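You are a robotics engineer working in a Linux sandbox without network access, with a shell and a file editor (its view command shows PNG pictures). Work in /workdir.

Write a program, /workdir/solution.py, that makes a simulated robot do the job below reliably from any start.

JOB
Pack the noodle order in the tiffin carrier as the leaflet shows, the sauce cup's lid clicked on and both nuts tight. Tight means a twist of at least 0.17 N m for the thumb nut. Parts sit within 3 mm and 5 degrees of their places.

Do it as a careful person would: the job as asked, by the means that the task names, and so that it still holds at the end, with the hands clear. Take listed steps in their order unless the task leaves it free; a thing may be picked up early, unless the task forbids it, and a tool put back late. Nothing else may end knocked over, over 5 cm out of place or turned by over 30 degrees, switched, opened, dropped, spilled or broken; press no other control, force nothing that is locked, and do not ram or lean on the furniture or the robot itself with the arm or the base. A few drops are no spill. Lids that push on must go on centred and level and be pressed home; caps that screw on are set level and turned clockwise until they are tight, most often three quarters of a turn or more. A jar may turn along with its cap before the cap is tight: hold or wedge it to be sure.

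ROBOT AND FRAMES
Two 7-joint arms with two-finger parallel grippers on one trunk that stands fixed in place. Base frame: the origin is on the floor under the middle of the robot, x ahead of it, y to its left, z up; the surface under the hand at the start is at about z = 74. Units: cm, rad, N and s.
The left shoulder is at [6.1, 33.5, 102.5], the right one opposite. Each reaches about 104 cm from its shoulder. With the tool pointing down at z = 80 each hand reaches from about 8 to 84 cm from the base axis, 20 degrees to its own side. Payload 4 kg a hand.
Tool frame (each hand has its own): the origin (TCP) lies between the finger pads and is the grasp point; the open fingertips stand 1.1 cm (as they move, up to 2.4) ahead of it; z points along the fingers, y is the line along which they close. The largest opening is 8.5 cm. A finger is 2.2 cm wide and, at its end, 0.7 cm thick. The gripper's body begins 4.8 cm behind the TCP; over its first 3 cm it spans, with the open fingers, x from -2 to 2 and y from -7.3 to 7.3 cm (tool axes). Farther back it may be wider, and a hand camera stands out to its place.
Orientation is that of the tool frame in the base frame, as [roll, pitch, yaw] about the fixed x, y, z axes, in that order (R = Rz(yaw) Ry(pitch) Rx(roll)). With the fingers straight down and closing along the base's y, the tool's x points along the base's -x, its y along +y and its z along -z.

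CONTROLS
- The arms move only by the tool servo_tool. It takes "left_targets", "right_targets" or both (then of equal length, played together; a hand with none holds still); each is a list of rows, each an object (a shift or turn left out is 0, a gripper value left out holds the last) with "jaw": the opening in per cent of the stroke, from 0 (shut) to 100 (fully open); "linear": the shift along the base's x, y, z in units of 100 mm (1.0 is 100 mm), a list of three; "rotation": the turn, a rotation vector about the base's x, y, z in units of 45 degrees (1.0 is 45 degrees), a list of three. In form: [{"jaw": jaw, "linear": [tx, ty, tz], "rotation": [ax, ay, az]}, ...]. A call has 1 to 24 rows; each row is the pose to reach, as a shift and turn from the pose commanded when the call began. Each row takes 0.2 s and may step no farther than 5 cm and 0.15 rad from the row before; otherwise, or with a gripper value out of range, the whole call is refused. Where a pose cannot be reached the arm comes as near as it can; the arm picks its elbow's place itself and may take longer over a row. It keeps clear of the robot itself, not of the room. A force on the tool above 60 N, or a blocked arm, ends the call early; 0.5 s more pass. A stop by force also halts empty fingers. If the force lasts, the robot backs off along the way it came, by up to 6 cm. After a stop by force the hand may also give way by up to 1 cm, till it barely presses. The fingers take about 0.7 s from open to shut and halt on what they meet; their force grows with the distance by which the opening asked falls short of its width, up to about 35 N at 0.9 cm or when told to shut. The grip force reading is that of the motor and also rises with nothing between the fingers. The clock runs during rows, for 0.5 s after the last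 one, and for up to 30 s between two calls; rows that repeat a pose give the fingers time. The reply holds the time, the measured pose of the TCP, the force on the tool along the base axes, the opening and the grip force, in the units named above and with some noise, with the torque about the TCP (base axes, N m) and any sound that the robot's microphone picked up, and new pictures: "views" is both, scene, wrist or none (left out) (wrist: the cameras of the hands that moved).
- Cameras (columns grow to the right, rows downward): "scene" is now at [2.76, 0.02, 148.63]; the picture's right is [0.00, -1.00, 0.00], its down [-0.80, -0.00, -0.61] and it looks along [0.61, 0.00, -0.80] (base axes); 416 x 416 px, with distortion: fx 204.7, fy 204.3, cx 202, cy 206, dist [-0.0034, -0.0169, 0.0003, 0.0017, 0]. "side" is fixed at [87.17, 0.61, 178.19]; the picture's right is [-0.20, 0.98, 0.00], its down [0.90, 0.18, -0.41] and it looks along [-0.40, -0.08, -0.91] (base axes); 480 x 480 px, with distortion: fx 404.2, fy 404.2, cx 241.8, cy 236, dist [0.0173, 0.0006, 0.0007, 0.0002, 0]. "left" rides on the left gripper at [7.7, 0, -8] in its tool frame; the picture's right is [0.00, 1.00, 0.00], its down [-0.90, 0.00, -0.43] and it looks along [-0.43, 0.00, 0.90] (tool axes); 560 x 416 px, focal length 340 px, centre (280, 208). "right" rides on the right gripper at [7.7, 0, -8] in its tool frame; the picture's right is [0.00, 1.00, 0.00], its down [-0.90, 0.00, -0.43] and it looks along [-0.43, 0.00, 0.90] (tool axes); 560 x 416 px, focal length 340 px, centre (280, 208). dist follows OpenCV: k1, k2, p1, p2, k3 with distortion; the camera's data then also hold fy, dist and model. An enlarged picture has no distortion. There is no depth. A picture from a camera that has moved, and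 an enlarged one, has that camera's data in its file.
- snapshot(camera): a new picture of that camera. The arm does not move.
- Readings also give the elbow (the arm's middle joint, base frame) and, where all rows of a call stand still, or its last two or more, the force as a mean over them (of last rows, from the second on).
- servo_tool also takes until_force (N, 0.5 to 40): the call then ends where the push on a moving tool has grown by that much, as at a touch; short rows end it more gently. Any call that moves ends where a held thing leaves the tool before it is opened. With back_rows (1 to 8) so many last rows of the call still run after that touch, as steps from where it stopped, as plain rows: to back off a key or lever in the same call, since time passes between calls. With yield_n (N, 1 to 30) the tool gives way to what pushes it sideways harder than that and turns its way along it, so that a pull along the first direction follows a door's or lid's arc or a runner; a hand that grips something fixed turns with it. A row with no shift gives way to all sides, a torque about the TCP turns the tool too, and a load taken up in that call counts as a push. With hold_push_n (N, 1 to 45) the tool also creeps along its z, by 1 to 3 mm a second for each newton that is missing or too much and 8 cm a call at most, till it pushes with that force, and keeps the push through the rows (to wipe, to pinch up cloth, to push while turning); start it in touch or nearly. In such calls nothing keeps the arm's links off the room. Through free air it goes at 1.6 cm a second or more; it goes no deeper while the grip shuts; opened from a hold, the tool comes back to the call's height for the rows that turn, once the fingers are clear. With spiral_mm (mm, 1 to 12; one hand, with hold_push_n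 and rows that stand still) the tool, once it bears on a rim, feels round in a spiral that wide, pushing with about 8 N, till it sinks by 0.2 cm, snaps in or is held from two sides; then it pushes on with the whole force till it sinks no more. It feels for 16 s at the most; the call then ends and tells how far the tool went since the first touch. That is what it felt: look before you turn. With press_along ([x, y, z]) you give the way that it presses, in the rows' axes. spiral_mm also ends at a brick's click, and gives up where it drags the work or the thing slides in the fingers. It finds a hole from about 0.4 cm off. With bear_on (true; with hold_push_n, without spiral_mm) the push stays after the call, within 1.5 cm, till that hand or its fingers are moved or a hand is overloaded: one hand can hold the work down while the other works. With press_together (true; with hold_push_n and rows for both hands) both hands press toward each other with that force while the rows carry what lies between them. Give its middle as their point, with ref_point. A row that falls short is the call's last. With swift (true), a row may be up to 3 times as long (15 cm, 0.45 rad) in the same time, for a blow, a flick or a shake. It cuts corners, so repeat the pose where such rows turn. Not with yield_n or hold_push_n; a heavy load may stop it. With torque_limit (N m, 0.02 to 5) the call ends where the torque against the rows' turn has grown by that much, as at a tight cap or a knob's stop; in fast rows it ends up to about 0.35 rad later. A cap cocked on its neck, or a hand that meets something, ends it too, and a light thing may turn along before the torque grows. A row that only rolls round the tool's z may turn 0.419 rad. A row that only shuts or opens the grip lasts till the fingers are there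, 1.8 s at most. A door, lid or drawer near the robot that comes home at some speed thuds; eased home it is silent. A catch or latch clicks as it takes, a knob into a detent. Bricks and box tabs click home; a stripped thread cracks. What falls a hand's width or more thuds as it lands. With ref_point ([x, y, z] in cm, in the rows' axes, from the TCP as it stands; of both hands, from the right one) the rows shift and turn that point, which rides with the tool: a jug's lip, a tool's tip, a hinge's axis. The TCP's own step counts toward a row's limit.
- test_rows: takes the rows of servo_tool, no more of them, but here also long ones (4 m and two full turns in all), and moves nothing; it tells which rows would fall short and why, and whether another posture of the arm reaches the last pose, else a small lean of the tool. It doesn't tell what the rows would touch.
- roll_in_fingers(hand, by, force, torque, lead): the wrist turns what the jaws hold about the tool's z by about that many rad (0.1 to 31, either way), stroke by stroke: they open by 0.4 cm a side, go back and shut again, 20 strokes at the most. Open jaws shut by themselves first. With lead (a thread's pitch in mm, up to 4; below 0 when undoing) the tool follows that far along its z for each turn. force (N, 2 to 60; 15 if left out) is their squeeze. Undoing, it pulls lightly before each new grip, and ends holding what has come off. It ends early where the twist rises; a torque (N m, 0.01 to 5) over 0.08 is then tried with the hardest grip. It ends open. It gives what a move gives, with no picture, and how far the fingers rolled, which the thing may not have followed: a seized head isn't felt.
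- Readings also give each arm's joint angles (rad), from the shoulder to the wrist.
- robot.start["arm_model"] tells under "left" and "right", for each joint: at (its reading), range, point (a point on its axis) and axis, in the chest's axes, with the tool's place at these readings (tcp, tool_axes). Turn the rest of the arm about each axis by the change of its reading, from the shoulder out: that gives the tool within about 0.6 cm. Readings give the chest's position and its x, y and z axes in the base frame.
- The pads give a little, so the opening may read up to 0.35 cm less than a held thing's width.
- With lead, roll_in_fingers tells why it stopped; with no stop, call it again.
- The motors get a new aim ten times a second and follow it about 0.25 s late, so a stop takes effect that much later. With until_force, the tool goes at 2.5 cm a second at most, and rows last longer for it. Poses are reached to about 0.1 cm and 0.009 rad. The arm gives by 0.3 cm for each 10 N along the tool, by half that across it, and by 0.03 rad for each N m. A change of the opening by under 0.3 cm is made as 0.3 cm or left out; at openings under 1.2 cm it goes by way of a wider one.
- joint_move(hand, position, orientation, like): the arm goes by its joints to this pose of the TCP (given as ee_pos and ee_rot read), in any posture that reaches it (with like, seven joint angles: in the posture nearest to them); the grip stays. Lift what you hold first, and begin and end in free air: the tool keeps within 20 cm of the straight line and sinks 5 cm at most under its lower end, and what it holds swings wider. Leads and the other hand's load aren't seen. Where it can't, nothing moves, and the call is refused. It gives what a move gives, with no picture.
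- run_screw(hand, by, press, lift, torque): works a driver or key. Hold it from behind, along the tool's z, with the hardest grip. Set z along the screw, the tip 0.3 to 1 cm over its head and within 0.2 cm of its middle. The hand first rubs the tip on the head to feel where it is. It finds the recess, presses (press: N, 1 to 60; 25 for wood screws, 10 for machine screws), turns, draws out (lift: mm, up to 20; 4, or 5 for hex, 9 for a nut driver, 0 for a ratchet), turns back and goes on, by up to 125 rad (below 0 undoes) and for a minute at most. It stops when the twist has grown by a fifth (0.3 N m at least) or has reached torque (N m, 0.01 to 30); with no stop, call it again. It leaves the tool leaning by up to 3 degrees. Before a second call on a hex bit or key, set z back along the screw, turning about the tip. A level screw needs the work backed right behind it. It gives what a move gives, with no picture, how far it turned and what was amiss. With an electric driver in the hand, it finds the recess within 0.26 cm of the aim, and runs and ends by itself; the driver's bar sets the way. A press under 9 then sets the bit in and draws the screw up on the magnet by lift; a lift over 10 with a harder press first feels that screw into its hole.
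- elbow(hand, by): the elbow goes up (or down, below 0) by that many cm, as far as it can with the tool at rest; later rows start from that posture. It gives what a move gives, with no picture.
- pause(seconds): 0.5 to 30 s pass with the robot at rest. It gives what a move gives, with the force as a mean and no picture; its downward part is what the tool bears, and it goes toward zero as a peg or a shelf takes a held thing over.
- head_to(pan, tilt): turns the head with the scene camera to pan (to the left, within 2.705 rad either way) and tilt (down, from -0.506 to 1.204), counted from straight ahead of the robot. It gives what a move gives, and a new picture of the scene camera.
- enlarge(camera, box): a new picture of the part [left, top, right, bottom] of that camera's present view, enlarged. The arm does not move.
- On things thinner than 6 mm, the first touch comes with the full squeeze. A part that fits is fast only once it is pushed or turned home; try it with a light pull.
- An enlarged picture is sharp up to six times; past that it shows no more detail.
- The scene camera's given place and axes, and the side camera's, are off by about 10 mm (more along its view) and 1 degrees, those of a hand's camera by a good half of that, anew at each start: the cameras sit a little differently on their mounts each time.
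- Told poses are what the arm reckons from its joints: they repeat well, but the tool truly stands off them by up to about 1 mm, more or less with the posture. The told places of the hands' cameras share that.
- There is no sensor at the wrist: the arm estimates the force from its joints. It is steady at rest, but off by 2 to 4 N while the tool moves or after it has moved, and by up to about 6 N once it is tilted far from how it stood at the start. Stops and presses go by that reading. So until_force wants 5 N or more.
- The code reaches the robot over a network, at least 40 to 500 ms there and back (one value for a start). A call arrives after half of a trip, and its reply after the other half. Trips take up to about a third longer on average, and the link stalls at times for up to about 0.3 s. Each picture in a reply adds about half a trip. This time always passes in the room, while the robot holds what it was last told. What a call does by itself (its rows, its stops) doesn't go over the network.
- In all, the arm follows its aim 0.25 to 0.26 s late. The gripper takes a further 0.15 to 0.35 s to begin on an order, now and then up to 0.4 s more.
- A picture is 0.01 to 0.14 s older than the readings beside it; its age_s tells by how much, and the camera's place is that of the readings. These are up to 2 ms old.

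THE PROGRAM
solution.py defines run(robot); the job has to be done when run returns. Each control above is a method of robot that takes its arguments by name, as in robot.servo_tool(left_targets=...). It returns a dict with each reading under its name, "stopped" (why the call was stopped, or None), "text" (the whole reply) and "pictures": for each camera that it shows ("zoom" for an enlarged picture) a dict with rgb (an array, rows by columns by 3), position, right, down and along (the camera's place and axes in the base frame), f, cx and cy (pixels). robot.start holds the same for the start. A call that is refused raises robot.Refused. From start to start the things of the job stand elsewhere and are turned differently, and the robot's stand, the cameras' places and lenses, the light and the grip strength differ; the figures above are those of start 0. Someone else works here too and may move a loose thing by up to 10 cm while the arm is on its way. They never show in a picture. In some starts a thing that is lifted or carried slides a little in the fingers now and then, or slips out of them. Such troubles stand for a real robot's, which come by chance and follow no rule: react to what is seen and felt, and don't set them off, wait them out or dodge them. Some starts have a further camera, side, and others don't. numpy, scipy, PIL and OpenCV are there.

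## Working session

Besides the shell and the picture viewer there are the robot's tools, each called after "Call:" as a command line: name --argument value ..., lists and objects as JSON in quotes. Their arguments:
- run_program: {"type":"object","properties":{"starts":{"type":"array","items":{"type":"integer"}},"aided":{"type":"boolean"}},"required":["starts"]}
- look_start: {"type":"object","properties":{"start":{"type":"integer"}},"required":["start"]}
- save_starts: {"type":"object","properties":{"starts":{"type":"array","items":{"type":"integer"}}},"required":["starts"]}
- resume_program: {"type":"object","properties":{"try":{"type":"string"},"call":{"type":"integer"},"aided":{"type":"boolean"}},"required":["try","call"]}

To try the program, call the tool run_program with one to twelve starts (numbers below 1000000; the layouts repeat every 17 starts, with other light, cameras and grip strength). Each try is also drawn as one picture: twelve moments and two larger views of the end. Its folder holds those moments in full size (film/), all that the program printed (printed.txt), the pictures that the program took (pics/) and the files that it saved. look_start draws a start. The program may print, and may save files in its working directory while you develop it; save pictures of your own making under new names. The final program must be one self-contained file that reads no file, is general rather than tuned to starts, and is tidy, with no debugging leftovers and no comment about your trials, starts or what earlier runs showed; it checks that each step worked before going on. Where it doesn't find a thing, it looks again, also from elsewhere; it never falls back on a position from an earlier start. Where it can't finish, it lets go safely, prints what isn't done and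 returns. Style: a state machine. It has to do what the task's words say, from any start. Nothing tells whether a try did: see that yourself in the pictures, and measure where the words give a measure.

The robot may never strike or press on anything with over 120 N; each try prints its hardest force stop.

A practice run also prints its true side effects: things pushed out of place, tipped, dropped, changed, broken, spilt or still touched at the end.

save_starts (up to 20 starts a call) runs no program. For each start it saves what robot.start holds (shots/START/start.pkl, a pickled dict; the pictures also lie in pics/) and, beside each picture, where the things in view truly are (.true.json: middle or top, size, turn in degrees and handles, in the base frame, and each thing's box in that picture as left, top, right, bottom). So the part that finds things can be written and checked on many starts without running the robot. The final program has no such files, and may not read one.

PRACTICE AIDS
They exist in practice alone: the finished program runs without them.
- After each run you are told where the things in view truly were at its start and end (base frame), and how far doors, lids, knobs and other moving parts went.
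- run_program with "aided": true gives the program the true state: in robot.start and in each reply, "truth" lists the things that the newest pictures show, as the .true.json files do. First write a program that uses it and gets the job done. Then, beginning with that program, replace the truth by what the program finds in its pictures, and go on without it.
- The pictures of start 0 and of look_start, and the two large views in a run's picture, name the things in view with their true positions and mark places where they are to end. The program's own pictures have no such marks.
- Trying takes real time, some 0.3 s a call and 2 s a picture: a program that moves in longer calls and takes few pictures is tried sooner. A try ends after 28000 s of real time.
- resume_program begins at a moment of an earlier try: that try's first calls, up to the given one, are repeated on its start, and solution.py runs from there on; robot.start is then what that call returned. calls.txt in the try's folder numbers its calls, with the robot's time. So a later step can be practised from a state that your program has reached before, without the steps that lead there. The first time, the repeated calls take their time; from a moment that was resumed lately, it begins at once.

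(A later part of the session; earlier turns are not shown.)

```bash
cd /workdir/dev/src; sed -n 305,385p 70_job.py; cat 20_arm.py
```

```text
    def leave_in_place(self):
        self.step.part.packed, self.step.looks = True, 2
        self.let_go(self.aim())
        return State.CHECK

    # ---- the states

    def start(self):
        for arm in self.arms:
            self.park(arm, HIGH - 2)
        return State.SURVEY

    def survey(self):
        """Looks over the whole table, and once more from other places if something is missing."""
        scene, views = self.scene, []
        loose = [part for part in scene.parts if not part.packed]
        for arm in self.arms:
            if arm.pad_jobs is None:
                arm.measure_pads()
        for shift, swing in ((vec(0, 0, 0), 0), (vec(-5, 5, 0), -25), (vec(-2, -5, 0), 25)):
            for arm in self.arms:
                for x, y, yaw in SURVEY[arm.side]:
                    self.go(arm, tool_pose(vec(x, y, HIGH) + shift, rad(yaw + swing)), STROKE)
                    views.append((arm, arm.snapshot()))
            for part in loose:
                if part is not scene.frame:
                    part.pose = None
            missing = scene.recognise(loose, [view for _, view in views])
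            if not missing:
                break
            scene.phantoms = []
        self.survey_views = [(arm, view) for arm, view in views if not arm.calibrated]
        self.lost = [scene.frame] if scene.frame in missing else []
        self.steps[0].done = scene.tins[0].packed
        if self.step and (self.lost or self.step.part in missing):
            self.step.rounds += 3
        return State.CHOOSE

    def choose(self):
        _dump(self)  #D
        self.step = step = next((step for step in self.steps if not step.done), None)
        if step is None or step.rounds >= ROUNDS:
            return State.FINISH
        step.rounds += 1
        if self.lost or step.part.pose is None or self.scene.frame.pose is None:
            return State.FIND
        if not all(arm.calibrated for arm in self.arms):
            return State.CALIBRATE
        if step.looks:
            return State.CHECK
        return step.way if step.way in (State.PRESS, State.TIGHTEN) else State.PLAN

    def find(self):
        """Looks for a lost part round its last place, else all over the table."""
        scene = self.scene
        if not 0 < len(self.lost) < 3 or any(part.pose is None for part in self.lost):
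            return State.SURVEY
        part = scene.frame if scene.frame in self.lost else self.lost[0]
        place = part.pose.at_height(TABLE + part.shape.height / 2).p
        for arm in sorted(self.arms, key=lambda arm: norm(place - arm.shoulder)):
            views = []
            for _ in self.circle(arm, place, (33, 33, 36)):
                views.append(arm.snapshot())
                if len(views) > 1 and not scene.recognise([part], views, place - 14, place + 14):
                    self.lost.remove(part)
                    self.steps[0].done = scene.tins[0].packed or self.steps[0].done and part is not scene.frame
                    return State.CHOOSE
            if views:
                break
        return State.SURVEY

    def calibrate(self):
        """Settles how each camera sits on its hand, from views of a tin."""
        scene = self.scene
        for arm in self.arms[::-1]:
            tins = [tin for tin in scene.tins if tin.pose is not None]
            if not tins:
                return State.FIND
            if arm.calibrated:
                continue

# ---------------------------------------------------------------- the arms

WRIST = 30.95            # from the wrist's centre to the TCP
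UPPER_ARM, FOREARM, REACH = 42.08, 31.43, 72.9
POSTURE = [-0.25, 0.1, 0.0, 1.7, 0.0, 1.35]       # joint angles at rest, with the elbow up
FAR_SIDE = -20           # how far a hand goes over to the other arm's side
CAMERA = Pose([7.69, 0, -8.0], np.array([[0, -0.9027, -0.4302], [1, 0, 0], [0, -0.4302, 0.9027]]))
PICTURE = (560, 416)
FOCAL = 340.1
FIELD = vec(*PICTURE) / 2 / FOCAL


class Arm:
    """One arm with its gripper and hand camera."""

    def __init__(self, robot, side):
        self.robot, self.side = robot, side
        self.sign = 1 if side == 'left' else -1
        self.shoulder = vec(6.0, self.sign * 33.5, 102.5)
        self.mount, self.pad_jobs, self.calibrated = CAMERA, None, False
        self.sounds = []
        self.read(robot.start)

    def read(self, reply):
        def get(name):
            return reply[self.side + '_' + name]
        self.pose = Pose(get('ee_pos'), Rotation.from_euler('xyz', get('ee_rot')).as_matrix())
        self.force = vec(*reply.get(self.side + '_mean force', get('wrist_force')))  #D
        self.torque = vec(*get('torque'))  #D
        self.opening, self.grip_force = get('opening'), get('gripper_force')
        self.joints = get('joint angles')
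        self.elbow = vec(*get('elbow'))
        self.sounds += re.findall(r'heard: (.*)', reply['text'])

    def call(self, control, **arguments):
        try:
            reply = getattr(self.robot, control)(**arguments)
        except self.robot.Refused as refusal:
            dbg('REFUSED', control, refusal)  #D
            raise Setback('%s was refused: %s' % (control, refusal))
        _x = _note(control, reply)  #D
        self.read(reply)
        _y, _l = yaw_and_lean(self.pose)  #D
        dbg(self.side[0], control[:5], self.pose.p, 'yaw %.1f' % math.degrees(_y), 'lean', np.degrees(_l[:2]), 'F', self.force, 'Tz %.2f' % self.torque[2], 'op', self.opening, reply[self.side + '_gripper_force'], 'q467 %.2f %.2f %.2f q123 %.1f %.1f %.1f sw %.0f' % (self.joints[3], self.joints[5], self.joints[6], *self.joints[:3], math.degrees(self.swivel())), _x.replace('the force on the tool changed by as much as was asked; the commanded pose now lies on the row\'s line, as far along as the tool got', 'TOUCH'))  #D
        return reply

    # ---- what the arm can reach

    def wrist_of(self, pose):
        return pose.p - WRIST * pose.R[:, 2] - self.shoulder

    def wound_yaw(self, pose):
        """The tool's yaw, counted in the one turn that the last joint covers."""
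        azimuth = bearing(self.wrist_of(pose))
        return azimuth + (yaw_and_lean(pose)[0] - azimuth) % TURN

    def stretch(self, pose):
        """How much farther the arm could reach at this pose."""
        distance = norm(self.wrist_of(pose))
        return min(REACH - distance, distance - 30)

    def spare(self, point):
        """How much farther the arm could reach with its TCP at this point and the fingers down."""
        return min(REACH - math.dist(point + WRIST * UP, self.shoulder), self.sign * point[1] - FAR_SIDE)

    def margin(self, pose):
        """Room left at this pose before a joint's end, in cm of reach (10 degrees count as 2 cm)."""
        wrist, spare = self.wrist_of(pose), self.stretch(pose)
        if spare < 0:
            return spare
        distance = norm(wrist)
        bend = math.acos((distance ** 2 + FOREARM ** 2 - UPPER_ARM ** 2) / (2 * distance * FOREARM))
        elevation = math.asin(wrist[2] / distance) - bend
        forearm = heading(bearing(wrist)) * math.cos(elevation) + UP * math.sin(elevation)
        pitch_room = 2.0 - math.acos(float(forearm @ pose.R[:, 2]))
        roll_room = math.pi - 0.25 - abs(self.wound_yaw(pose) - bearing(wrist) - math.pi)
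        return min(spare, 11.5 * pitch_room, 11.5 * roll_room)

    def swivel(self):
        """How far the elbow has swung aside from straight up."""
        axis = unit(self.wrist_of(self.pose))
        elbow = self.elbow - self.shoulder
        top = unit(UP - axis * axis[2])
        return math.atan2(elbow @ np.cross(axis, top), elbow @ top)

    def raise_elbow(self):
        axis = unit(self.wrist_of(self.pose))
        elbow = self.elbow - self.shoulder
        radius = norm(elbow - axis * (elbow @ axis))
        sunk = radius * (1 - math.cos(self.swivel()))
        if sunk > 1.5:
            self.call('elbow', hand=self.side, by=sunk)

    def untangle(self):
        """Where the upper arm has got into a twist, brings it back to the usual posture."""
        if max(abs(self.joints[0]), abs(self.joints[2])) > 1.7:
            self.call('joint_move', hand=self.side, position=list(self.pose.p), like=POSTURE + [self.joints[6]],
                      orientation=list(Rotation.from_matrix(self.pose.R).as_euler('xyz')))

    # ---- moves

    def yaw_now(self):
        guess = bearing(self.wrist_of(self.pose)) + math.pi - self.sign * self.joints[6]
        return guess + wrap(yaw_and_lean(self.pose)[0] - guess)

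    def row(self, pose, opening=None):
        row = {'linear': list((pose.p - self.pose.p) / 10),
               'rotation': list(rotvec_of(pose.R @ self.pose.R.T) / (math.pi / 4))}
        return row if opening is None else dict(row, jaw=min(100.0, max(0.0, 100 * opening / STROKE)))

    def servo(self, rows, **options):
        """One call of these rows. Gives why it was stopped, if it was."""
        return self.call('servo_tool', **{self.side + '_targets': rows}, **options)['stopped'] or ''

    def play(self, poses, jaw=None, **options):
        stopped = self.servo([self.row(poses[0], jaw)] + [self.row(pose) for pose in poses[1:]], **options)
        if 'left the tool' in stopped:
            raise Setback('a part slipped out of the %s hand' % self.side)
        return stopped

    def path(self, goals, step=4.0, turn=0.135, unwind=None):
        """Rows along straight lines through the goals; on the way to unwind, the last joint gets back in its range."""
        rows, p = [], self.pose.p
        yaw, lean = self.yaw_now(), yaw_and_lean(self.pose)[1]
        for goal in goals:
            goal_yaw, goal_lean = yaw_and_lean(goal)
            goal_yaw = self.wound_yaw(goal) if goal is unwind else yaw + wrap(goal_yaw - yaw)
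            angle = math.hypot(goal_yaw - yaw, norm(goal_lean - lean)) * 1.04
            count = math.ceil(max(norm(goal.p - p) / step, angle / turn))
            for share in np.arange(1, count + 1) / max(count, 1):
                rows.append(tool_pose(p + share * (goal.p - p), yaw + share * (goal_yaw - yaw),
                                      lean + share * (goal_lean - lean)))
            p, yaw, lean = goal.p, goal_yaw, goal_lean
        return rows + [goals[-1]]

    def follow(self, rows, jaw=None):
        """Goes through free air; a stop or a shortfall is a setback."""
        while rows:
            size = math.ceil(len(rows) / math.ceil(len(rows) / 24))
            batch, rows = rows[:size], rows[size:]
            stopped, jaw = self.play(batch, jaw), None
            if not stopped and not self.stands_at(batch[-1]):
                stopped = self.play(self.path(batch[-1:])[:24])
            if stopped:
                raise Bump('the %s arm was stopped: %s' % (self.side, stopped))
            if not self.stands_at(batch[-1]):
                raise Setback('the %s arm fell short' % self.side)

    def move(self, *goals, step=2.0):
        self.follow(self.path(goals, step))

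    def stands_at(self, goal):
        return norm(self.pose.p - goal.p) < 0.6 and norm(rotvec_of(self.pose.R @ goal.R.T)) < 0.04

    def lower(self, point, force=6, axis=UP, step=1.0):
        """Brings the TCP down the axis to the point, without turning, or to what it meets. Gives the way left."""
        left = float((self.pose.p - point) @ axis)
        for _ in range(4):
            heights = np.linspace(left, 0, min(22, math.ceil(abs(left) / step)) + 1)[1:]
            stopped = self.play([Pose(point + h * axis, self.pose.R) for h in (*heights, 0)], until_force=force)
            before, left = left, float((self.pose.p - point) @ axis)
            if not stopped or before - left < 0.25 or left < 0.1:
                break
        return left

    def grip(self, *openings, at=None):
        """Brings the fingers to one opening after another, where they are or at a pose close by."""
        for _ in range(2):
            if not self.servo([self.row(at or self.pose, opening) for opening in openings + openings[-1:] * 3]):
                break

    def twist(self, angle, torque):
        """Turns what it holds clockwise, by the angle at most. Tells whether that stands the torque again and again."""
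        end, halts = self.yaw_now() - angle, 0
        while halts < 3 and self.yaw_now() > end + 0.15:
            before = self.yaw_now()
            turns = np.arange(0.06, before - end, 0.075)[:24]
            stopped = self.play([Pose(self.pose.p, rz(-turn) @ self.pose.R) for turn in turns], torque_limit=torque)
            if not stopped:
                break
            if 'torque grew' not in stopped:
                raise Bump('the %s arm was stopped: %s' % (self.side, stopped))
            halts = halts + 1 if before - self.yaw_now() < 0.05 else 0
        return halts == 3

    # ---- pictures

    def view_of(self, picture):
        view = View(picture, self.pose, self.mount)
        _keep(view, self.side, self.opening)  #D
        return view

    def snapshot(self):
        reply = self.robot.snapshot(camera=self.side)
        _note('snapshot', reply)  #D
        return self.view_of(reply['pictures'][self.side]).cover(finger_hull(self.opening), self.pose)

    def measure_pads(self):
        """Finds how the camera sits on the hand from pictures of the finger pads."""
        _TAG[0] = 'pads'  #D
        self.grip(0)
        shut = self.enlarge(vec(280, 297), 180)
        self.grip(STROKE)
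        opened = [self.enlarge(vec(column, 326), 220) for column in (130, 430)]
        self.mount, self.pad_jobs, share = mount_from_pads(shut, opened)
        dbg('   pads %.2f' % share)  #D
        _TAG[0] = 'survey'  #D

    def pixels(self, points):
        q = (self.pose @ self.mount).inv()(points)
        return vec(*PICTURE) / 2 + FOCAL * q[..., :2] / np.maximum(q[..., 2:], 0.1)

    def enlarge(self, centre, width):
        width = min(max(width, PICTURE[0] / 6), PICTURE[0])
        half = vec(*PICTURE) * width / PICTURE[0] / 2
        centre = np.clip(centre, half, vec(*PICTURE) - half)
        reply = self.robot.enlarge(camera=self.side, box=[int(round(v)) for v in (*(centre - half), *(centre + half))])
        _note('enlarge', reply)  #D
        return self.view_of(reply['pictures']['zoom'])

    def zoom(self, points, border=8):
        """An enlarged picture that just holds these points."""
        pixels = np.clip(self.pixels(points), 0, PICTURE)
        low, high = pixels.min(0) - border, pixels.max(0) + border
        view = self.enlarge((low + high) / 2, max((high - low) * vec(1, PICTURE[0] / PICTURE[1])))
        return view.cover(finger_hull(self.opening), self.pose)
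```

```bash
cd /workdir/dev/src; cat 05_debug.py 10_math.py 30_view.py
```

```text
import pickle, time as _time  #D
import numpy as _np  #D
_np.set_printoptions(precision=2, suppress=True, linewidth=170)  #D
_LOG = open('log.txt', 'w')  #D
_NOW = [0.0, 0]  #D
_T0 = _time.time()  #D
_TRUTH = {}  #D
def dbg(*a):  #D
    print('%4d %6.1f' % (_NOW[1], _NOW[0]), *a, *(['wall %d' % (_time.time() - _T0)] if a[0] == '==' else []), file=_LOG); _LOG.flush()  #D
def _note(name, r):  #D
    _NOW[1] += 1  #D
    _NOW[0] = r.get('time', _NOW[0])  #D
    if r.get('truth'): _TRUTH['now'] = r['truth']  #D
    return ' | '.join(l for l in r['text'].split('\n') if not (l.startswith(('time:', 'left_', 'right_', 'chest', 'head pan')) or 'joints allow' in l))  #D
_TAG = ['']  #D
def _keep(view, side, opening):  #D
    with open('views.pkl', 'ab') as f:  #D
        import cv2  #D
        pickle.dump(dict(call=_NOW[1], tag=_TAG[0], png=cv2.imencode('.png', view.rgb)[1], f=view.f, c=view.centre, side=side, opening=opening,  #D
                         tool=(view.tool.p, view.tool.R), mount=(view.mount.p, view.mount.R), truth=_TRUTH.get('now')), f)  #D
_NAMES = {'frame': 'tiffin frame', 'skewer': 'meatball skewer', 'sauce cup': 'chilli sauce cup', 'handle': 'carrying handle', 'first nut': 'thumb nut', 'second nut': 'thumb nut'}  #D
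def _truth(part, pose=None):  #D
    names, near = [_NAMES.get(part.name, part.name)], (pose or part.pose).p  #D
    for t in _TRUTH.get('now') or []:  #D
        if t['name'] in names and norm(vec(*t['centre']) - near) < 14: dbg('   TRUTH', t['name'], t['centre'], t['yaw'], t['tilt'], t['foot_top_z'])  #D
def _dump(J):  #D
    P = lambda q: q and (q.p.tolist(), q.R.tolist())  #D
    with open('states.pkl', 'ab') as f:  #D
        pickle.dump(dict(call=_NOW[1], time=_NOW[0], parts=[(P(p.pose), p.packed) for p in J.scene.parts], done=[s.done for s in J.steps],  #D
                         mounts=[P(a.mount) for a in J.arms], covered=J.scene.covered[ConvexHull(J.scene.covered).vertices].tolist() if len(J.scene.covered) else []), f)  #D
import copy
import enum
import itertools
import math
import re
from functools import partial

import cv2
import numpy as np
from scipy.spatial import ConvexHull, cKDTree
from scipy.spatial.transform import Rotation

# ---------------------------------------------------------------- poses

UP = np.array([0.0, 0.0, 1.0])
DOWN = np.diag([-1.0, 1.0, -1.0])      # tool axes with the fingers down, at yaw 0
TURN = 2 * math.pi
rad = math.radians


def vec(*values):
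    return np.array(values, float)


def norm(v):
    return float(np.linalg.norm(v))


def unit(v):
    return v / np.maximum(np.linalg.norm(v, axis=-1, keepdims=True), 1e-9)


def wrap(angle, period=TURN):
    return (angle + period / 2) % period - period / 2


def heading(angle):
    return vec(math.cos(angle), math.sin(angle), 0)


def bearing(v):
    return math.atan2(v[1], v[0])


def turned(rotvec):
    return cv2.Rodrigues(np.array(rotvec, float))[0]


def rotvec_of(R):
    return Rotation.from_matrix(R).as_rotvec()


def rz(angle):
    return turned([0, 0, angle])


def lean_between(a, b):
    """The shortest turn, as a rotation vector, that takes direction a to b."""
    axis = np.cross(a, b)
    return unit(axis) * math.atan2(norm(axis), float(a @ b))


class Pose:
    """A rigid placement: origin p and axes R (columns)."""

    def __init__(self, p, R=None):
        self.p = np.array(p, float)
        self.R = np.eye(3) if R is None else R

    def __matmul__(self, other):
        return Pose(self.p + self.R @ other.p, self.R @ other.R)

    def __call__(self, points):
        return np.asarray(points, float) @ self.R.T + self.p

    def inv(self):
        return Pose(-self.R.T @ self.p, self.R.T)

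    def moved(self, shift):
        return Pose(self.p + shift, self.R)

    def up(self, height):
        return self.moved(height * UP)

    def at_height(self, z):
        return self.up(z - self.p[2])

    @property
    def yaw(self):
        return bearing(self.R[:, 0])

    @property
    def tilt(self):
        return math.acos(min(1.0, max(-1.0, self.R[2, 2])))

    def __repr__(self):  #D
        return '<%.2f %.2f %.2f yaw %.1f tilt %.1f>' % (*self.p, math.degrees(self.yaw), math.degrees(self.tilt))  #D


def upright(p, yaw=0.0):
    return Pose(p, rz(yaw))


def tool_pose(p, yaw, lean=(0, 0, 0)):
    return Pose(p, turned(lean) @ rz(yaw) @ DOWN)


def yaw_and_lean(pose):
    """Splits a tool pose into a turn about the vertical and a lean off it."""
    lean = lean_between(-UP, pose.R[:, 2])
    return bearing((turned(-lean) @ pose.R @ DOWN)[:, 0]), lean


class Setback(Exception):
    """A step did not go as planned and has to be begun anew."""


class Bump(Setback):
    """An arm has met something where its way should have been free."""



# ---------------------------------------------------------------- pictures

class View:
    """A picture of a hand's camera, with the pose of that hand."""

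    def __init__(self, picture, tool, mount):
        self.rgb = np.ascontiguousarray(picture['rgb'])
        self.f, self.centre = picture['f'], vec(picture['cx'], picture['cy']) - 0.5
        self.tool, self.mount = tool, mount
        self.log = cv2.GaussianBlur(np.log(self.rgb.astype(np.float32) + 25), (0, 0), 0.7)
        self.maps = {}
        self.clear = np.pad(np.ones(np.array(self.rgb.shape[:2]) - 6, np.float32), 3)

    @property
    def camera(self):
        return self.tool @ self.mount

    def pixels(self, local):
        return self.centre + self.f * local[..., :2] / np.maximum(local[..., 2:], 0.5)

    def project(self, points):
        return self.pixels(self.camera.inv()(points))

    def sample(self, image, pixels):
        return cv2.remap(image, pixels.astype(np.float32), None, cv2.INTER_LINEAR)

    def shows(self, points):
        return self.sample(self.clear, self.project(points)[None])[0] > 0.5

    def cover(self, hull, pose):
        """Leaves out the part of the picture that this hull fills."""
        for row in hull:
            corners = self.project(pose(skin_of([row + vec(0, 0, 0, 0.08, 0.08, 0.08, 0)], 1.5 if row[6] else 20)))
            cv2.fillConvexPoly(self.clear, cv2.convexHull(corners.round().astype(np.int32)), 0)
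        self.maps = {}
        return self

    def blended(self, weights):
        """This view in a blend of its colours that sets a food off as a light patch without texture."""
        view, blend = copy.copy(self), cv2.GaussianBlur(self.log @ np.float32(weights), (0, 0), 0.7)
        blend = np.minimum(blend - np.percentile(blend, 25), 0.4)
        view.log, view.maps = np.dstack([blend] * 3).astype(np.float32), {}
        return view

    def grain(self, blur):
        """Which way the edges run at each pixel, as a doubled angle, spread over about so many pixels."""
        level = round(2 * math.log2(max(blur, 1)))
        if level not in self.maps:
            dx, dy = (cv2.Sobel(self.log, -1, a, b, scale=1 / 8) for a, b in ((1, 0), (0, 1)))
            xx, yy, xy = (dx * dx).sum(2), (dy * dy).sum(2), (dx * dy).sum(2)
            grain = np.dstack([xx - yy, 2 * xy]) * (self.clear / (xx + yy + 0.025 ** 2))[..., None]
            spread = 2 ** (level / 2)
            self.maps[level] = cv2.GaussianBlur(grain, (0, 0), spread) * math.hypot(1, spread / 1.5)
        return self.maps[level]

    def tone(self):
        """Red over green, blue over green and brightness at each pixel, compared with the table's."""
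        if 'tone' not in self.maps:
            red, green, blue = cv2.split(self.log)
            tone = np.dstack([red - green, blue - green, green])
            table = TABLETOP[self.shows(TABLETOP)]
            samples = self.sample(tone, self.project(table)[None])[0] if len(table) > 20 else tone[self.clear > 0]
            self.maps['tone'] = tone - np.median(samples, axis=0)
        return self.maps['tone']

    def likeness(self, colour, pixels):
        """How much these pixels are of the colour, and which of them show."""
        (middle, spread), shown = COLOURS[colour], self.sample(self.clear, pixels)
        unlike = (abs(self.sample(self.tone(), pixels) - middle) / spread).max(2)
        return np.array([np.clip((1.6 - unlike) / 0.6, 0, 1) * shown, shown])

    def contrast(self, pixels, normals, polarity, offsets):
        """The strength of an edge at these offsets, half a pixel apart, along each normal."""
        steps = np.r_[offsets[0] - 0.5, offsets, offsets[-1] + 0.5]
        centres = pixels[:, None] + steps[:, None] * normals[:, None]
        along = 1.5 * np.c_[-normals[:, 1], normals[:, 0]][:, None]
        profile = sum(self.sample(self.log, centres + k * along) for k in (-1, 0, 1)) / 3
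        slope = profile[:, 2:] - profile[:, :-2]
        wrong = (polarity[:, None] * slope.sum(2) < 0) | (self.sample(self.clear, centres[:, 1:-1]) < 1)
        return np.where(wrong, 0, np.linalg.norm(slope, axis=2))


def nudged(pose, frame, step):
    """The pose after a step: a shift along and a turn about the frame's axes."""
    return frame @ Pose(step[:3], turned(step[3:])) @ frame.inv() @ pose


def lattice(extent, spacing, *directions):
    """Steps that shift along the directions, up to the extent either way."""
    ticks = np.arange(-extent, extent + spacing / 2, spacing)
    shifts = np.array(list(itertools.product(ticks, repeat=len(directions)))) @ np.array(directions)
    return np.c_[shifts, 0 * shifts]


def evidence(jobs, pose, steps, blur, frame=None, patches=()):
    """How well the views bear a thing out at each of these steps from the pose, give or take blur (cm).

    jobs holds pairs of an outline and a view, patches pairs of points on the thing and their colour.
    """
    frame = frame or Pose(pose.p)
    turns = frame.R @ Rotation.from_rotvec(steps[:, 3:]).as_matrix() @ frame.R.T
    axes, origins = turns @ pose.R, frame(steps[:, :3]) + turns @ (pose.p - frame.p)
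    total, weight = np.zeros(len(steps)), np.full(len(steps), 0.3)
    for outline, view in jobs:
        camera = view.camera
        edges = outline(pose.inv()(camera.p))
        seen_at = camera.inv()(origins)
        extent = np.linalg.norm(edges[:, :3], axis=1).max()
        near = (abs(seen_at[:, :2]) - extent < (seen_at[:, 2:] + extent) * FIELD).all(1)
        if not near.any():
            continue
        into_camera, seen_at = axes[near].transpose(0, 2, 1) @ camera.R, seen_at[near, None]
        points, tangents = edges[:, :3] @ into_camera + seen_at, edges[:, 3:6] @ into_camera
        u, v = np.moveaxis(unit(tangents[..., :2] * points[..., 2:] - points[..., :2] * tangents[..., 2:]), 2, 0)
        pixels = view.pixels(points)
        grain = view.sample(view.grain(blur * view.f / max(5, np.median(points[:, 0, 2]))), pixels)
        clear = view.sample(view.clear, pixels)
        share = clear.mean(1)
        score = (np.minimum(grain[..., 0] * (v * v - u * u) - 2 * grain[..., 1] * u * v, 1) * clear).mean(1)
        for spots, colour in patches:
            like, shown = view.likeness(colour, view.pixels(spots @ into_camera + seen_at)).mean(2)
            score = np.maximum(score, 0) * (0.1 + 0.9 * like / np.maximum(shown, 0.3))
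        total[near] += score * share
        weight[near] += share ** 2
    return total / weight


def search(jobs, pose, slack, blurs, frame=None, patches=(), count=300):
    """Tries many poses within the slack (cm, rad), ever closer round the best. Gives the pose and its evidence."""
    frame = frame or Pose(pose.p)
    slack = np.maximum(vec(*slack), 1e-7)
    dice = np.random.default_rng(0)
    best, spread, score = np.zeros(6), slack, np.zeros(1)
    for blur in blurs:
        steps = best + spread * np.r_[np.zeros((1, 6)), dice.normal(size=(count, 6))]
        score = evidence(jobs, pose, steps, blur, frame, patches)
        order = np.argsort(0.01 * ((steps / slack) ** 2).sum(1) - score)
        best, score = steps[order[0]], score[order[0]]
        spread = 0.3 * spread + 0.7 * np.sqrt(((steps[order[1:count // 20]] - best) ** 2).mean(0))
    return nudged(pose, frame, best), float(score)


class Trace:
    """An outline laid over a view, each sample matched to the likeliest edge within reach (cm)."""

    def __init__(self, outline, pose, view, reach):
        camera = view.camera
        edges = outline(pose.inv()(camera.p))
        edges = edges[view.shows(pose(edges[:, :3]))]
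        self.view, self.points, self.polarity = view, pose(edges[:, :3]), edges[:, 6]
        self.pixels = view.project(self.points)
        if len(edges):
            outward = np.cross(self.points - camera.p, edges[:, 3:6] @ pose.R.T) @ camera.R
            outward /= np.linalg.norm(outward[:, :2], axis=1, keepdims=True)
            scale = view.f / camera.inv()(self.points)[:, 2]
            span = reach * float(np.median(scale)) + 1.5
            self.gain = scale[:, None] * outward @ camera.R.T
            self.miss, strength = self.match(outward[:, :2], span)
            self.trust = np.clip((strength - 0.012) / 0.05, 0, 1)
            self.spread = np.full(len(edges), max(0.6, span / 5))
            self.borne_out = (abs(self.miss) < 0.8 + 0.02 * scale) & (strength > 0.03)

    def match(self, normals, span):
        offsets = np.arange(-math.ceil(span), math.ceil(span) + 0.1, 0.5)
        strength = self.view.contrast(self.pixels, normals, self.polarity, offsets)
        middle = strength[:, 1:-1]
        peaks = np.where((middle >= strength[:, :-2]) & (middle > strength[:, 2:]), middle, 0)
        best = (np.sqrt(peaks) * np.exp(-(offsets[1:-1] / span) ** 2)).argmax(1)
        before, top, after = (strength[np.arange(len(best)), best + k] for k in range(3))
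        shift = 0.25 * (before - after) / np.minimum(before - 2 * top + after, -1e-6)
        return offsets[best + 1] + np.clip(shift, -0.5, 0.5), peaks[np.arange(len(best)), best]

    def rows(self, frame):
        """How far each sample moves in the picture for a step in the frame's axes."""
        return np.c_[self.gain @ frame.R, np.cross(self.points - frame.p, self.gain) @ frame.R]


def traces_of(jobs, pose, reach):
    traces = [Trace(outline, pose, view, reach) for outline, view in jobs]
    return [trace for trace in traces if len(trace.points) > 3]


def support(traces):
    """The share of the samples that lies on edges."""
    return float(np.concatenate([t.borne_out for t in traces]).mean()) if traces else 0.0


def robust_step(traces, rows, slack, so_far):
    """The change of the unknowns that brings most samples onto their edges."""
    rows, slack = np.vstack(rows), np.maximum(vec(*slack), 1e-7)
    miss, trust, spread = (np.concatenate([getattr(t, name) for t in traces]) for name in ('miss', 'trust', 'spread'))
    step = np.zeros(len(slack))
    for softness in (3, 2, 1, 1, 1):
        weight = trust / (1 + ((miss - rows @ step) / (softness * spread)) ** 2) ** 2 / (2 * spread) ** 2
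        step = np.linalg.solve(rows.T @ (rows * weight[:, None]) + np.diag(slack ** -2),
                               rows.T @ (weight * miss) - so_far / slack ** 2)
    return step


def fit(jobs, pose, slack, reaches, frame=None):
    """Draws a thing's outlines onto the edges nearby. Gives the pose and its support."""
    frame = frame or Pose(pose.p)
    so_far, traces = np.zeros(6), []
    for reach in reaches:
        traces = traces_of(jobs, pose, reach)
        if traces:
            step = robust_step(traces, [t.rows(frame) for t in traces], slack, so_far)
            pose, frame, so_far = nudged(pose, frame, step), frame.moved(frame.R @ step[:3]), so_far + step
    return pose, support(traces)
```

```bash
cd /workdir/dev/src; cat 40_parts.py 55_scene.py
```

```text
# ---------------------------------------------------------------- the parts
#
# Each part has its origin in the middle of its underside, z up and x along its length.

TABLE = 74.0
TABLETOP = np.array([(x, y, TABLE) for x in np.arange(40, 86, 1.5) for y in np.arange(-48, 42, 1.5)])
ROD_X, ROD_RADIUS, ROD_TOP = 6.8, 0.298, 19.3
BASE_TOP = 0.83
TIN_RADIUS, TIN_TOP, TIN_FLOOR, TIN_PITCH, EAR_TOP = 5.43, 5.2, 0.7, 4.8, 4.2
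BALL_RADIUS, BALL_PITCH = 1.33, 2.54
CUP_TOP, CAP_TOP, NUT_TOP, NEST_TOP = 2.82, 1.0, 1.37, 2.95
BAR_TOP, GRIP_AXIS = 2.1, 6.22
LID_SEAT, HANDLE_SEAT = 15.0, 15.95
NUT_START, NUT_SEAT, THREAD_PITCH = 18.65, 18.05, 0.1
BOARD_TOP = 0.8

# Colours as View.tone gives them, and by how much they vary.
COLOURS = {
    'green': ((-0.24, -0.17, -0.33), (0.15, 0.13, 0.45)),
    'yellow': ((0.16, -0.50, -0.25), (0.08, 0.25, 0.35)),
    'red': ((0.48, -0.04, -0.75), (0.27, 0.09, 0.40)),
    'wood': ((0.26, -0.16, -0.40), (0.11, 0.10, 0.35)),
    'meat': ((0.12, -0.13, 0.00), (0.05, 0.06, 0.40)),
    'noodle': ((0.20, -0.65, 0.00), (0.08, 0.20, 0.45)),
    'sauce': ((0.68, -0.26, -0.40), (0.30, 0.26, 0.40)),
    'orange': ((0.41, -0.47, 0.10), (0.15, 0.30, 0.30)),
    'cream': ((0.02, -0.09, 0.47), (0.07, 0.08, 0.20)),
    'white': ((0.02, -0.04, 0.42), (0.06, 0.06, 0.25)),
    'black': ((0.00, 0.00, -0.60), (0.05, 0.06, 0.42)),
    'paper': ((0.05, -0.09, 0.00), (0.03, 0.04, 0.30)),
}


def rim_outline(eye):
    return np.vstack([flank(ring((0, 0, 5.05), 5.28, 72, s), s * 0.147, eye) for s in SIDES])


def ear_outline(eye):
    ears = np.vstack([e for s in SIDES for e in (ring((s * ROD_X, 0, EAR_TOP), 0.45, 20),
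                                                 tab(s, 5.9, 7.87, 1.05, EAR_TOP, 0.3, 8, eye))])
    return ears[~behind_drum(ears[:, :3], eye, 5.5, 5.3)]


def tin_outline(eye):
    return np.vstack([rim_outline(eye), ear_outline(eye)])


def rod_outline(eye, side, low, high, count):
    rod = line((side * ROD_X, 0, low), (side * ROD_X, 0, high), count)
    return np.vstack([flank(rod, s * ROD_RADIUS, eye) for s in SIDES])


def tip_outline(eye, side, length):
    axis = vec(side * ROD_X, 0, 0)
    chamfer = lathe([(ROD_RADIUS, ROD_TOP - length), (ROD_RADIUS, ROD_TOP - 0.17), (0.2, ROD_TOP)], 24, eye - axis)
    end = np.vstack([ring((0, 0, ROD_TOP), 0.2, 16), chamfer[chamfer[:, 2] > ROD_TOP - 0.2]])
    return np.vstack([shifted(end, *axis), rod_outline(eye, side, ROD_TOP - length, ROD_TOP - 0.2, 14)])


def base_outline(eye):
    return np.vstack([ring((0, 0, BASE_TOP), 5.58, 48)] + [tab(s, 5.7, 8.08, 1.27, 0.78, 0.7, 5, eye) for s in SIDES])


def frame_outline(eye):
    return np.vstack([base_outline(eye)] + [rod_outline(eye, s, 1.5, 19, 16) for s in SIDES])


def handle_outline(eye):
    bar = np.vstack([e for s in SIDES for e in (ring((s * ROD_X, 0, BAR_TOP), 0.4, 16),
                                                tab(s, 3.6, 8.0, 1.19, BAR_TOP, 0.25, 10, eye))])
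    bar = bar[~behind_rod(bar[:, :3], eye, (-3, 0, GRIP_AXIS), (3, 0, GRIP_AXIS), 0.85)]
    grip = line((-2, 0, GRIP_AXIS), (2, 0, GRIP_AXIS), 14)
    return np.vstack([bar] + [flank(grip, s * 0.79, eye) for s in SIDES])


def lid_rim_outline(eye):
    return lathe([(5.4, 0.57), (5.4, 0.8)], 80, eye)


def lid_outline(eye):
    return np.vstack([lid_rim_outline(eye), lathe([(1.03, 1.15), (1.03, 2.26)], 24, eye, 1)])


def cup_outline(eye):
    wall = lathe([(2.05, 0), (2.4, 2.7)], 32, eye)
    return np.vstack([ring((0, 0, CUP_TOP), 2.45, 48, -1), ring((0, 0, CUP_TOP), 2.31, 48, 1), wall[wall[:, 2] < 1]])


def cap_outline(eye):
    return lathe([(2.75, 0), (2.75, 0.85), (2.68, CAP_TOP)], 60, eye)


def nut_outline(eye):
    return np.vstack([lathe([(1.2, 0), (1.2, 1.27), (1.1, NUT_TOP)], 40, eye, 1), ring((0, 0, NUT_TOP), 0.34, 10, 1)])


def skewer_outline(eye):
    centres = [vec(k * BALL_PITCH, 0, BALL_RADIUS) for k in (-1, 0, 1)]
    circle, pieces = ring((0, 0, 0), BALL_RADIUS, 36, -1), []
    for centre in centres:
        facing = turned(lean_between(UP, unit(eye - centre)))
        pieces.append(np.c_[circle[:, :3] @ facing.T + centre, circle[:, 3:6] @ facing.T, circle[:, 6]])
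    ends = np.vstack([line((s * 4.0, 0, BALL_RADIUS), (s * 4.45, 0, BALL_RADIUS), 8) for s in SIDES])
    pieces.append(np.vstack([flank(ends, s * 0.15, eye) for s in SIDES]))
    for (k, edges), (other, centre) in itertools.product(enumerate(pieces), enumerate(centres)):
        if k != other:
            pieces[k] = pieces[k][~behind_rod(pieces[k][:, :3], eye, centre, centre, 1.1 * BALL_RADIUS)]
    return np.vstack(pieces)


def nest_outline(eye):
    return lathe(bun(2.62, NEST_TOP), 48, eye, -1)


def board_outline(eye):
    return np.vstack([tab(s, 0, 10, 4.25, BOARD_TOP, 0, 12, -UP) for s in SIDES])


def leaflet_face(across, up):
    return vec(-9.65 + 13.4 * up, 21 * across, 26.5 * up)


def leaflet_outline(eye):
    corners = [leaflet_face(*corner) for corner in ((-1, 0.5), (-1, 0), (1, 0), (1, 0.5))]
    return np.vstack([line(a, b, 16) for a, b in zip(corners, corners[1:])])


def leaflet_skin():
    face = [leaflet_face(across, up) for across in np.linspace(-1, 1, 31) for up in np.linspace(0, 1, 22)]
    ends = [leaflet_face(s, up) + vec(back, 0, 0) for s in SIDES for up in np.linspace(0, 1, 22)
            for back in np.arange(1.5, 19.3 * (1 - up) + 1, 1.5)]
    return np.array(face + ends)


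def disc(radius, z, x=0.0):
    return np.vstack([ring((x, 0, z), radius * share, count)[:, :3] for share, count in ((0.4, 3), (1, 7))])


class Shape:
    """What is known beforehand of a kind of part.

    Its patches tell where it has which colour, the first of them in its middle; one without is spotted
    by a ring. Its slack tells how far it may lie off level, where it can lie on the board. A food has
    a blend of colours in which it stands out.
    """

    def __init__(self, outline, hull, patches=(), cue=None, yaws=(0.0,), slack=(0, 0, 0), skin=None, blend=None):
        self.outline, self.hull, self.patches, self.cue, self.yaws = outline, np.array(hull), patches, cue, yaws
        self.round, self.blend = len(yaws) == 1, blend
        self.slack = vec(0.4, 0.4, *slack, 0 if self.round else 0.07)
        self.skin = skin_of(self.hull) if skin is None else skin
        self.footprint = np.unique(skin_of(self.hull).round(1) * vec(1, 1, 0), axis=0)
        self.radius = float(np.linalg.norm(self.skin[:, :2], axis=1).max())
        self.height = float(self.skin[:, 2].max())


HALF_TURN = np.arange(20) * math.pi / 20
FRAME = Shape(frame_outline, [puck(5.58, 0, BASE_TOP), block((-8.1, -1.3, 0), (8.1, 1.3, 0.8))]
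              + [puck(0.3, 0, ROD_TOP, s * ROD_X) for s in SIDES], cue=ring((0, 0, 0.6), 5.58, 24), yaws=HALF_TURN)
TIN = Shape(tin_outline, [puck(TIN_RADIUS, 0, TIN_TOP), block((-7.9, -1.1, 3.9), (7.9, 1.1, EAR_TOP))],
            cue=ring((0, 0, 5.05), 5.28, 24), yaws=HALF_TURN,
            skin=np.vstack([ring((0, 0, z), r, 40)[:, :3] for r, z in ((5.13, 5.1), (5.43, 5.1), (5.3, 3), (5.3, 1))]
                           + [tab(s, 5.4, 7.9, 1.1, EAR_TOP, 0, 3, -UP)[:, :3] for s in SIDES]))
SKEWER = Shape(skewer_outline, [block((-3.7, -1.3, 0), (3.7, 1.3, 2.6)), block((-4.6, -0.2, 1.1), (4.6, 0.2, 1.5))],
               [(np.vstack([disc(0.7, BALL_RADIUS, k * BALL_PITCH) for k in (-1, 0, 1)]), 'meat')],
               yaws=HALF_TURN, slack=(0.4, 0, 0.15), blend=(2, -2, 0))
NEST = Shape(nest_outline, [puck(2.65, 0, NEST_TOP)], [(disc(1.7, 2.0), 'noodle')], slack=(0.4, 0, 0),
             blend=(0.5, 0.5, -1))
CUP = Shape(cup_outline, [puck(2.46, 0, CUP_TOP)], [(disc(1.2, 2.2), 'sauce')])
CAP = Shape(cap_outline, [puck(2.75, 0, CAP_TOP)], [(disc(1.9, 0.8), 'orange')])
LID = Shape(lid_outline, [puck(5.43, 0, 0.9), puck(1.0, 0, 2.4)],
            [(disc(0.45, 1.9), 'black'), (ring((0, 0, 0.8), 4.2, 12)[:, :3], 'cream')])
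HANDLE = Shape(handle_outline, [block((-8, -1.2, 1.8), (8, 1.2, BAR_TOP)), block((-4.6, -1.2, 0), (4.6, 1.2, 1.8)),
                                block((-3.3, -0.8, BAR_TOP), (3.3, 0.8, 7.0))],
               [(line((-2, 0, GRIP_AXIS), (2, 0, GRIP_AXIS), 8)[:, :3], 'wood')], yaws=HALF_TURN)
NUT = Shape(nut_outline, [puck(1.2, 0, NUT_TOP)], [(disc(0.7, 0.8), 'black')])
BOARD = Shape(board_outline, [block((-10, -4.25, 0), (10, 4.25, 0.5))],
              [(np.vstack([disc(3, BOARD_TOP, x) for x in (-6, 0, 6)]), 'white')], yaws=HALF_TURN)
LEAFLET = Shape(leaflet_outline, [block((-9.65, -21, 0), (25, 21, 26.5))],
                [(np.array([leaflet_face(a, up) for a in np.linspace(-0.95, 0.95, 10) for up in (0.03, 0.2)]), 'paper')],
                yaws=np.arange(-7, 8) * rad(4), skin=leaflet_skin())


class Part:
    """A thing on the table and where it was last seen."""

    def __init__(self, name, shape, pose=None):
        self.name, self.shape, self.pose = name, shape, pose
        self.packed = False

    def points(self):
        return self.pose(self.shape.skin)


# ---------------------------------------------------------------- the table

class Scene:
    """The things on the table, in the order in which they are best told apart."""

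    LOW, HIGH = vec(28, -60), vec(97, 52)

    def __init__(self):
        self.lid, self.frame = Part('tiffin lid', LID), Part('frame', FRAME)
        self.tins = [Part(colour + ' tin', TIN) for colour in ('green', 'yellow', 'red')]
        self.leaflet, self.handle = Part('leaflet', LEAFLET), Part('handle', HANDLE)
        self.cup, self.cap = Part('sauce cup', CUP), Part('cup lid', CAP)
        self.nest, self.skewer = Part('noodle nest', NEST), Part('skewer', SKEWER)
        self.nuts = [Part('first nut', NUT), Part('second nut', NUT)]
        self.parts = [self.lid, *self.tins, self.frame, self.leaflet, self.handle, self.cup, self.cap,
                      self.nest, self.skewer, *self.nuts, Part('board', BOARD)]
        self.phantoms = []       # places where a close look has twice shown nothing
        self.covered = np.zeros((0, 2))      # where things have stood, so that there is table

    def known(self, *without):
        return [part for part in self.parts if part.pose is not None and part not in without]

    def points(self, *without):
        return np.vstack([np.zeros((0, 3))] + [part.points() for part in self.known(*without)])

    def carrier(self):
        return [self.frame] + [part for part in self.parts if part.packed]

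    def carrier_shape(self):
        """The frame as it looks with what is packed so far."""
        tins = [tin for tin in self.tins if tin.packed]
        if not tins:
            return FRAME
        height = BASE_TOP + TIN_PITCH * (len(tins) - 1)
        layers = [(partial(rod_outline, side=s, low=height + TIN_TOP, high=ROD_TOP - 0.2, count=12), (0, 0, 0))
                  for s in SIDES] + [(ear_outline, (0, 0, height))]
        if self.handle.packed:
            layers = [(handle_outline, (0, 0, HANDLE_SEAT))]
            layers += [(nut_outline, self.frame.pose.inv()(nut.pose.p)) for nut in self.nuts if nut.packed]
        layers.append((lid_rim_outline, (0, 0, LID_SEAT)) if self.lid.packed else (rim_outline, (0, 0, height)))

        def outline(eye):
            return np.vstack([shifted(layer(eye - place), *place) for layer, place in layers])
        return Shape(outline, FRAME.hull, cue=shifted(TIN.cue, 0, 0, height), yaws=HALF_TURN)

    def carrier_hull(self):
        """The room that the packed parts fill, in the frame's axes."""
        hull = [puck(TIN_RADIUS, 0, BASE_TOP + TIN_PITCH * sum(tin.packed for tin in self.tins) + 0.4)]
        if self.handle.packed:
            hull += [block((-8, -1.2, HANDLE_SEAT), (8, 1.2, 20)), block((-3.3, -0.8, 20), (3.3, 0.8, 23))]
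        return np.array(hull)

    def move_carrier(self, pose):
        """Notes where the frame stands now, and with it all that is packed."""
        old = self.frame.pose or pose
        change = upright(pose.p, old.yaw + wrap(pose.yaw - old.yaw, math.pi)) @ old.inv()
        for part in self.carrier():
            part.pose = change @ (part.pose or pose)

    def rod(self, sign):
        """Which end of the frame's x axis lies to the left (1) or the right (-1)."""
        return 1 if sign * self.frame.pose.R[1, 0] > 0 else -1

    def recognise(self, parts, views, low=LOW, high=HIGH):
        """Finds these loose parts in the views. Gives those that aren't there."""
        missing, loaded = [], self.tins[0].packed
        parts = sorted((part for part in self.parts if part in parts), key=lambda part: loaded and part is not self.frame)
        for shape, group in itertools.groupby(parts, lambda part: part.shape):
            group = list(group)
            if loaded and shape is not FRAME:
                views = [view.cover(self.carrier_hull(), self.frame.pose) for view in views]
            others = self.known(*group, *(self.carrier() if shape is FRAME else ()))
            others += [phantom for phantom in self.phantoms if phantom.shape is shape]
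            if shape is LEAFLET:
                poses = identify(shape, group, views, [], vec(70, -35), vec(110, 30))
            else:
                poses = identify(self.carrier_shape() if shape is FRAME else shape, group, views, others, low, high)
            for part, pose in zip(group, poses):
                if pose is None:
                    missing.append(part)
                elif shape is FRAME:
                    self.move_carrier(pose)
                else:
                    part.pose = pose
                    if shape is not LEAFLET:
                        self.covered = np.vstack([self.covered, part.points()[:, :2]])
        return missing

    def refine(self, views):
        """Sets the loose things where these views show them best."""
        for part in self.known():
            shape = part.shape
            part.pose = search([(shape.outline, view) for view in views], part.pose, shape.slack,
                               (0.3, 0.25, 0.2, 0.15), part.pose, shape.patches, 120)[0]

    def rooms(self, part, poses):
        """How much room the part would have round it in each of these poses; none where the table may end."""
        taken = cKDTree(np.vstack([other.pose(other.shape.footprint)[:, :2] for other in self.known(part)]))
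        sides, inset = ConvexHull(self.covered).equations, min(part.shape.radius, 5.5)
        return [float(taken.query(pose(part.shape.footprint)[:, :2])[0].min())
                if (sides @ vec(*pose.p[:2], 1)).max() < -inset else 0.0 for pose in poses]
```

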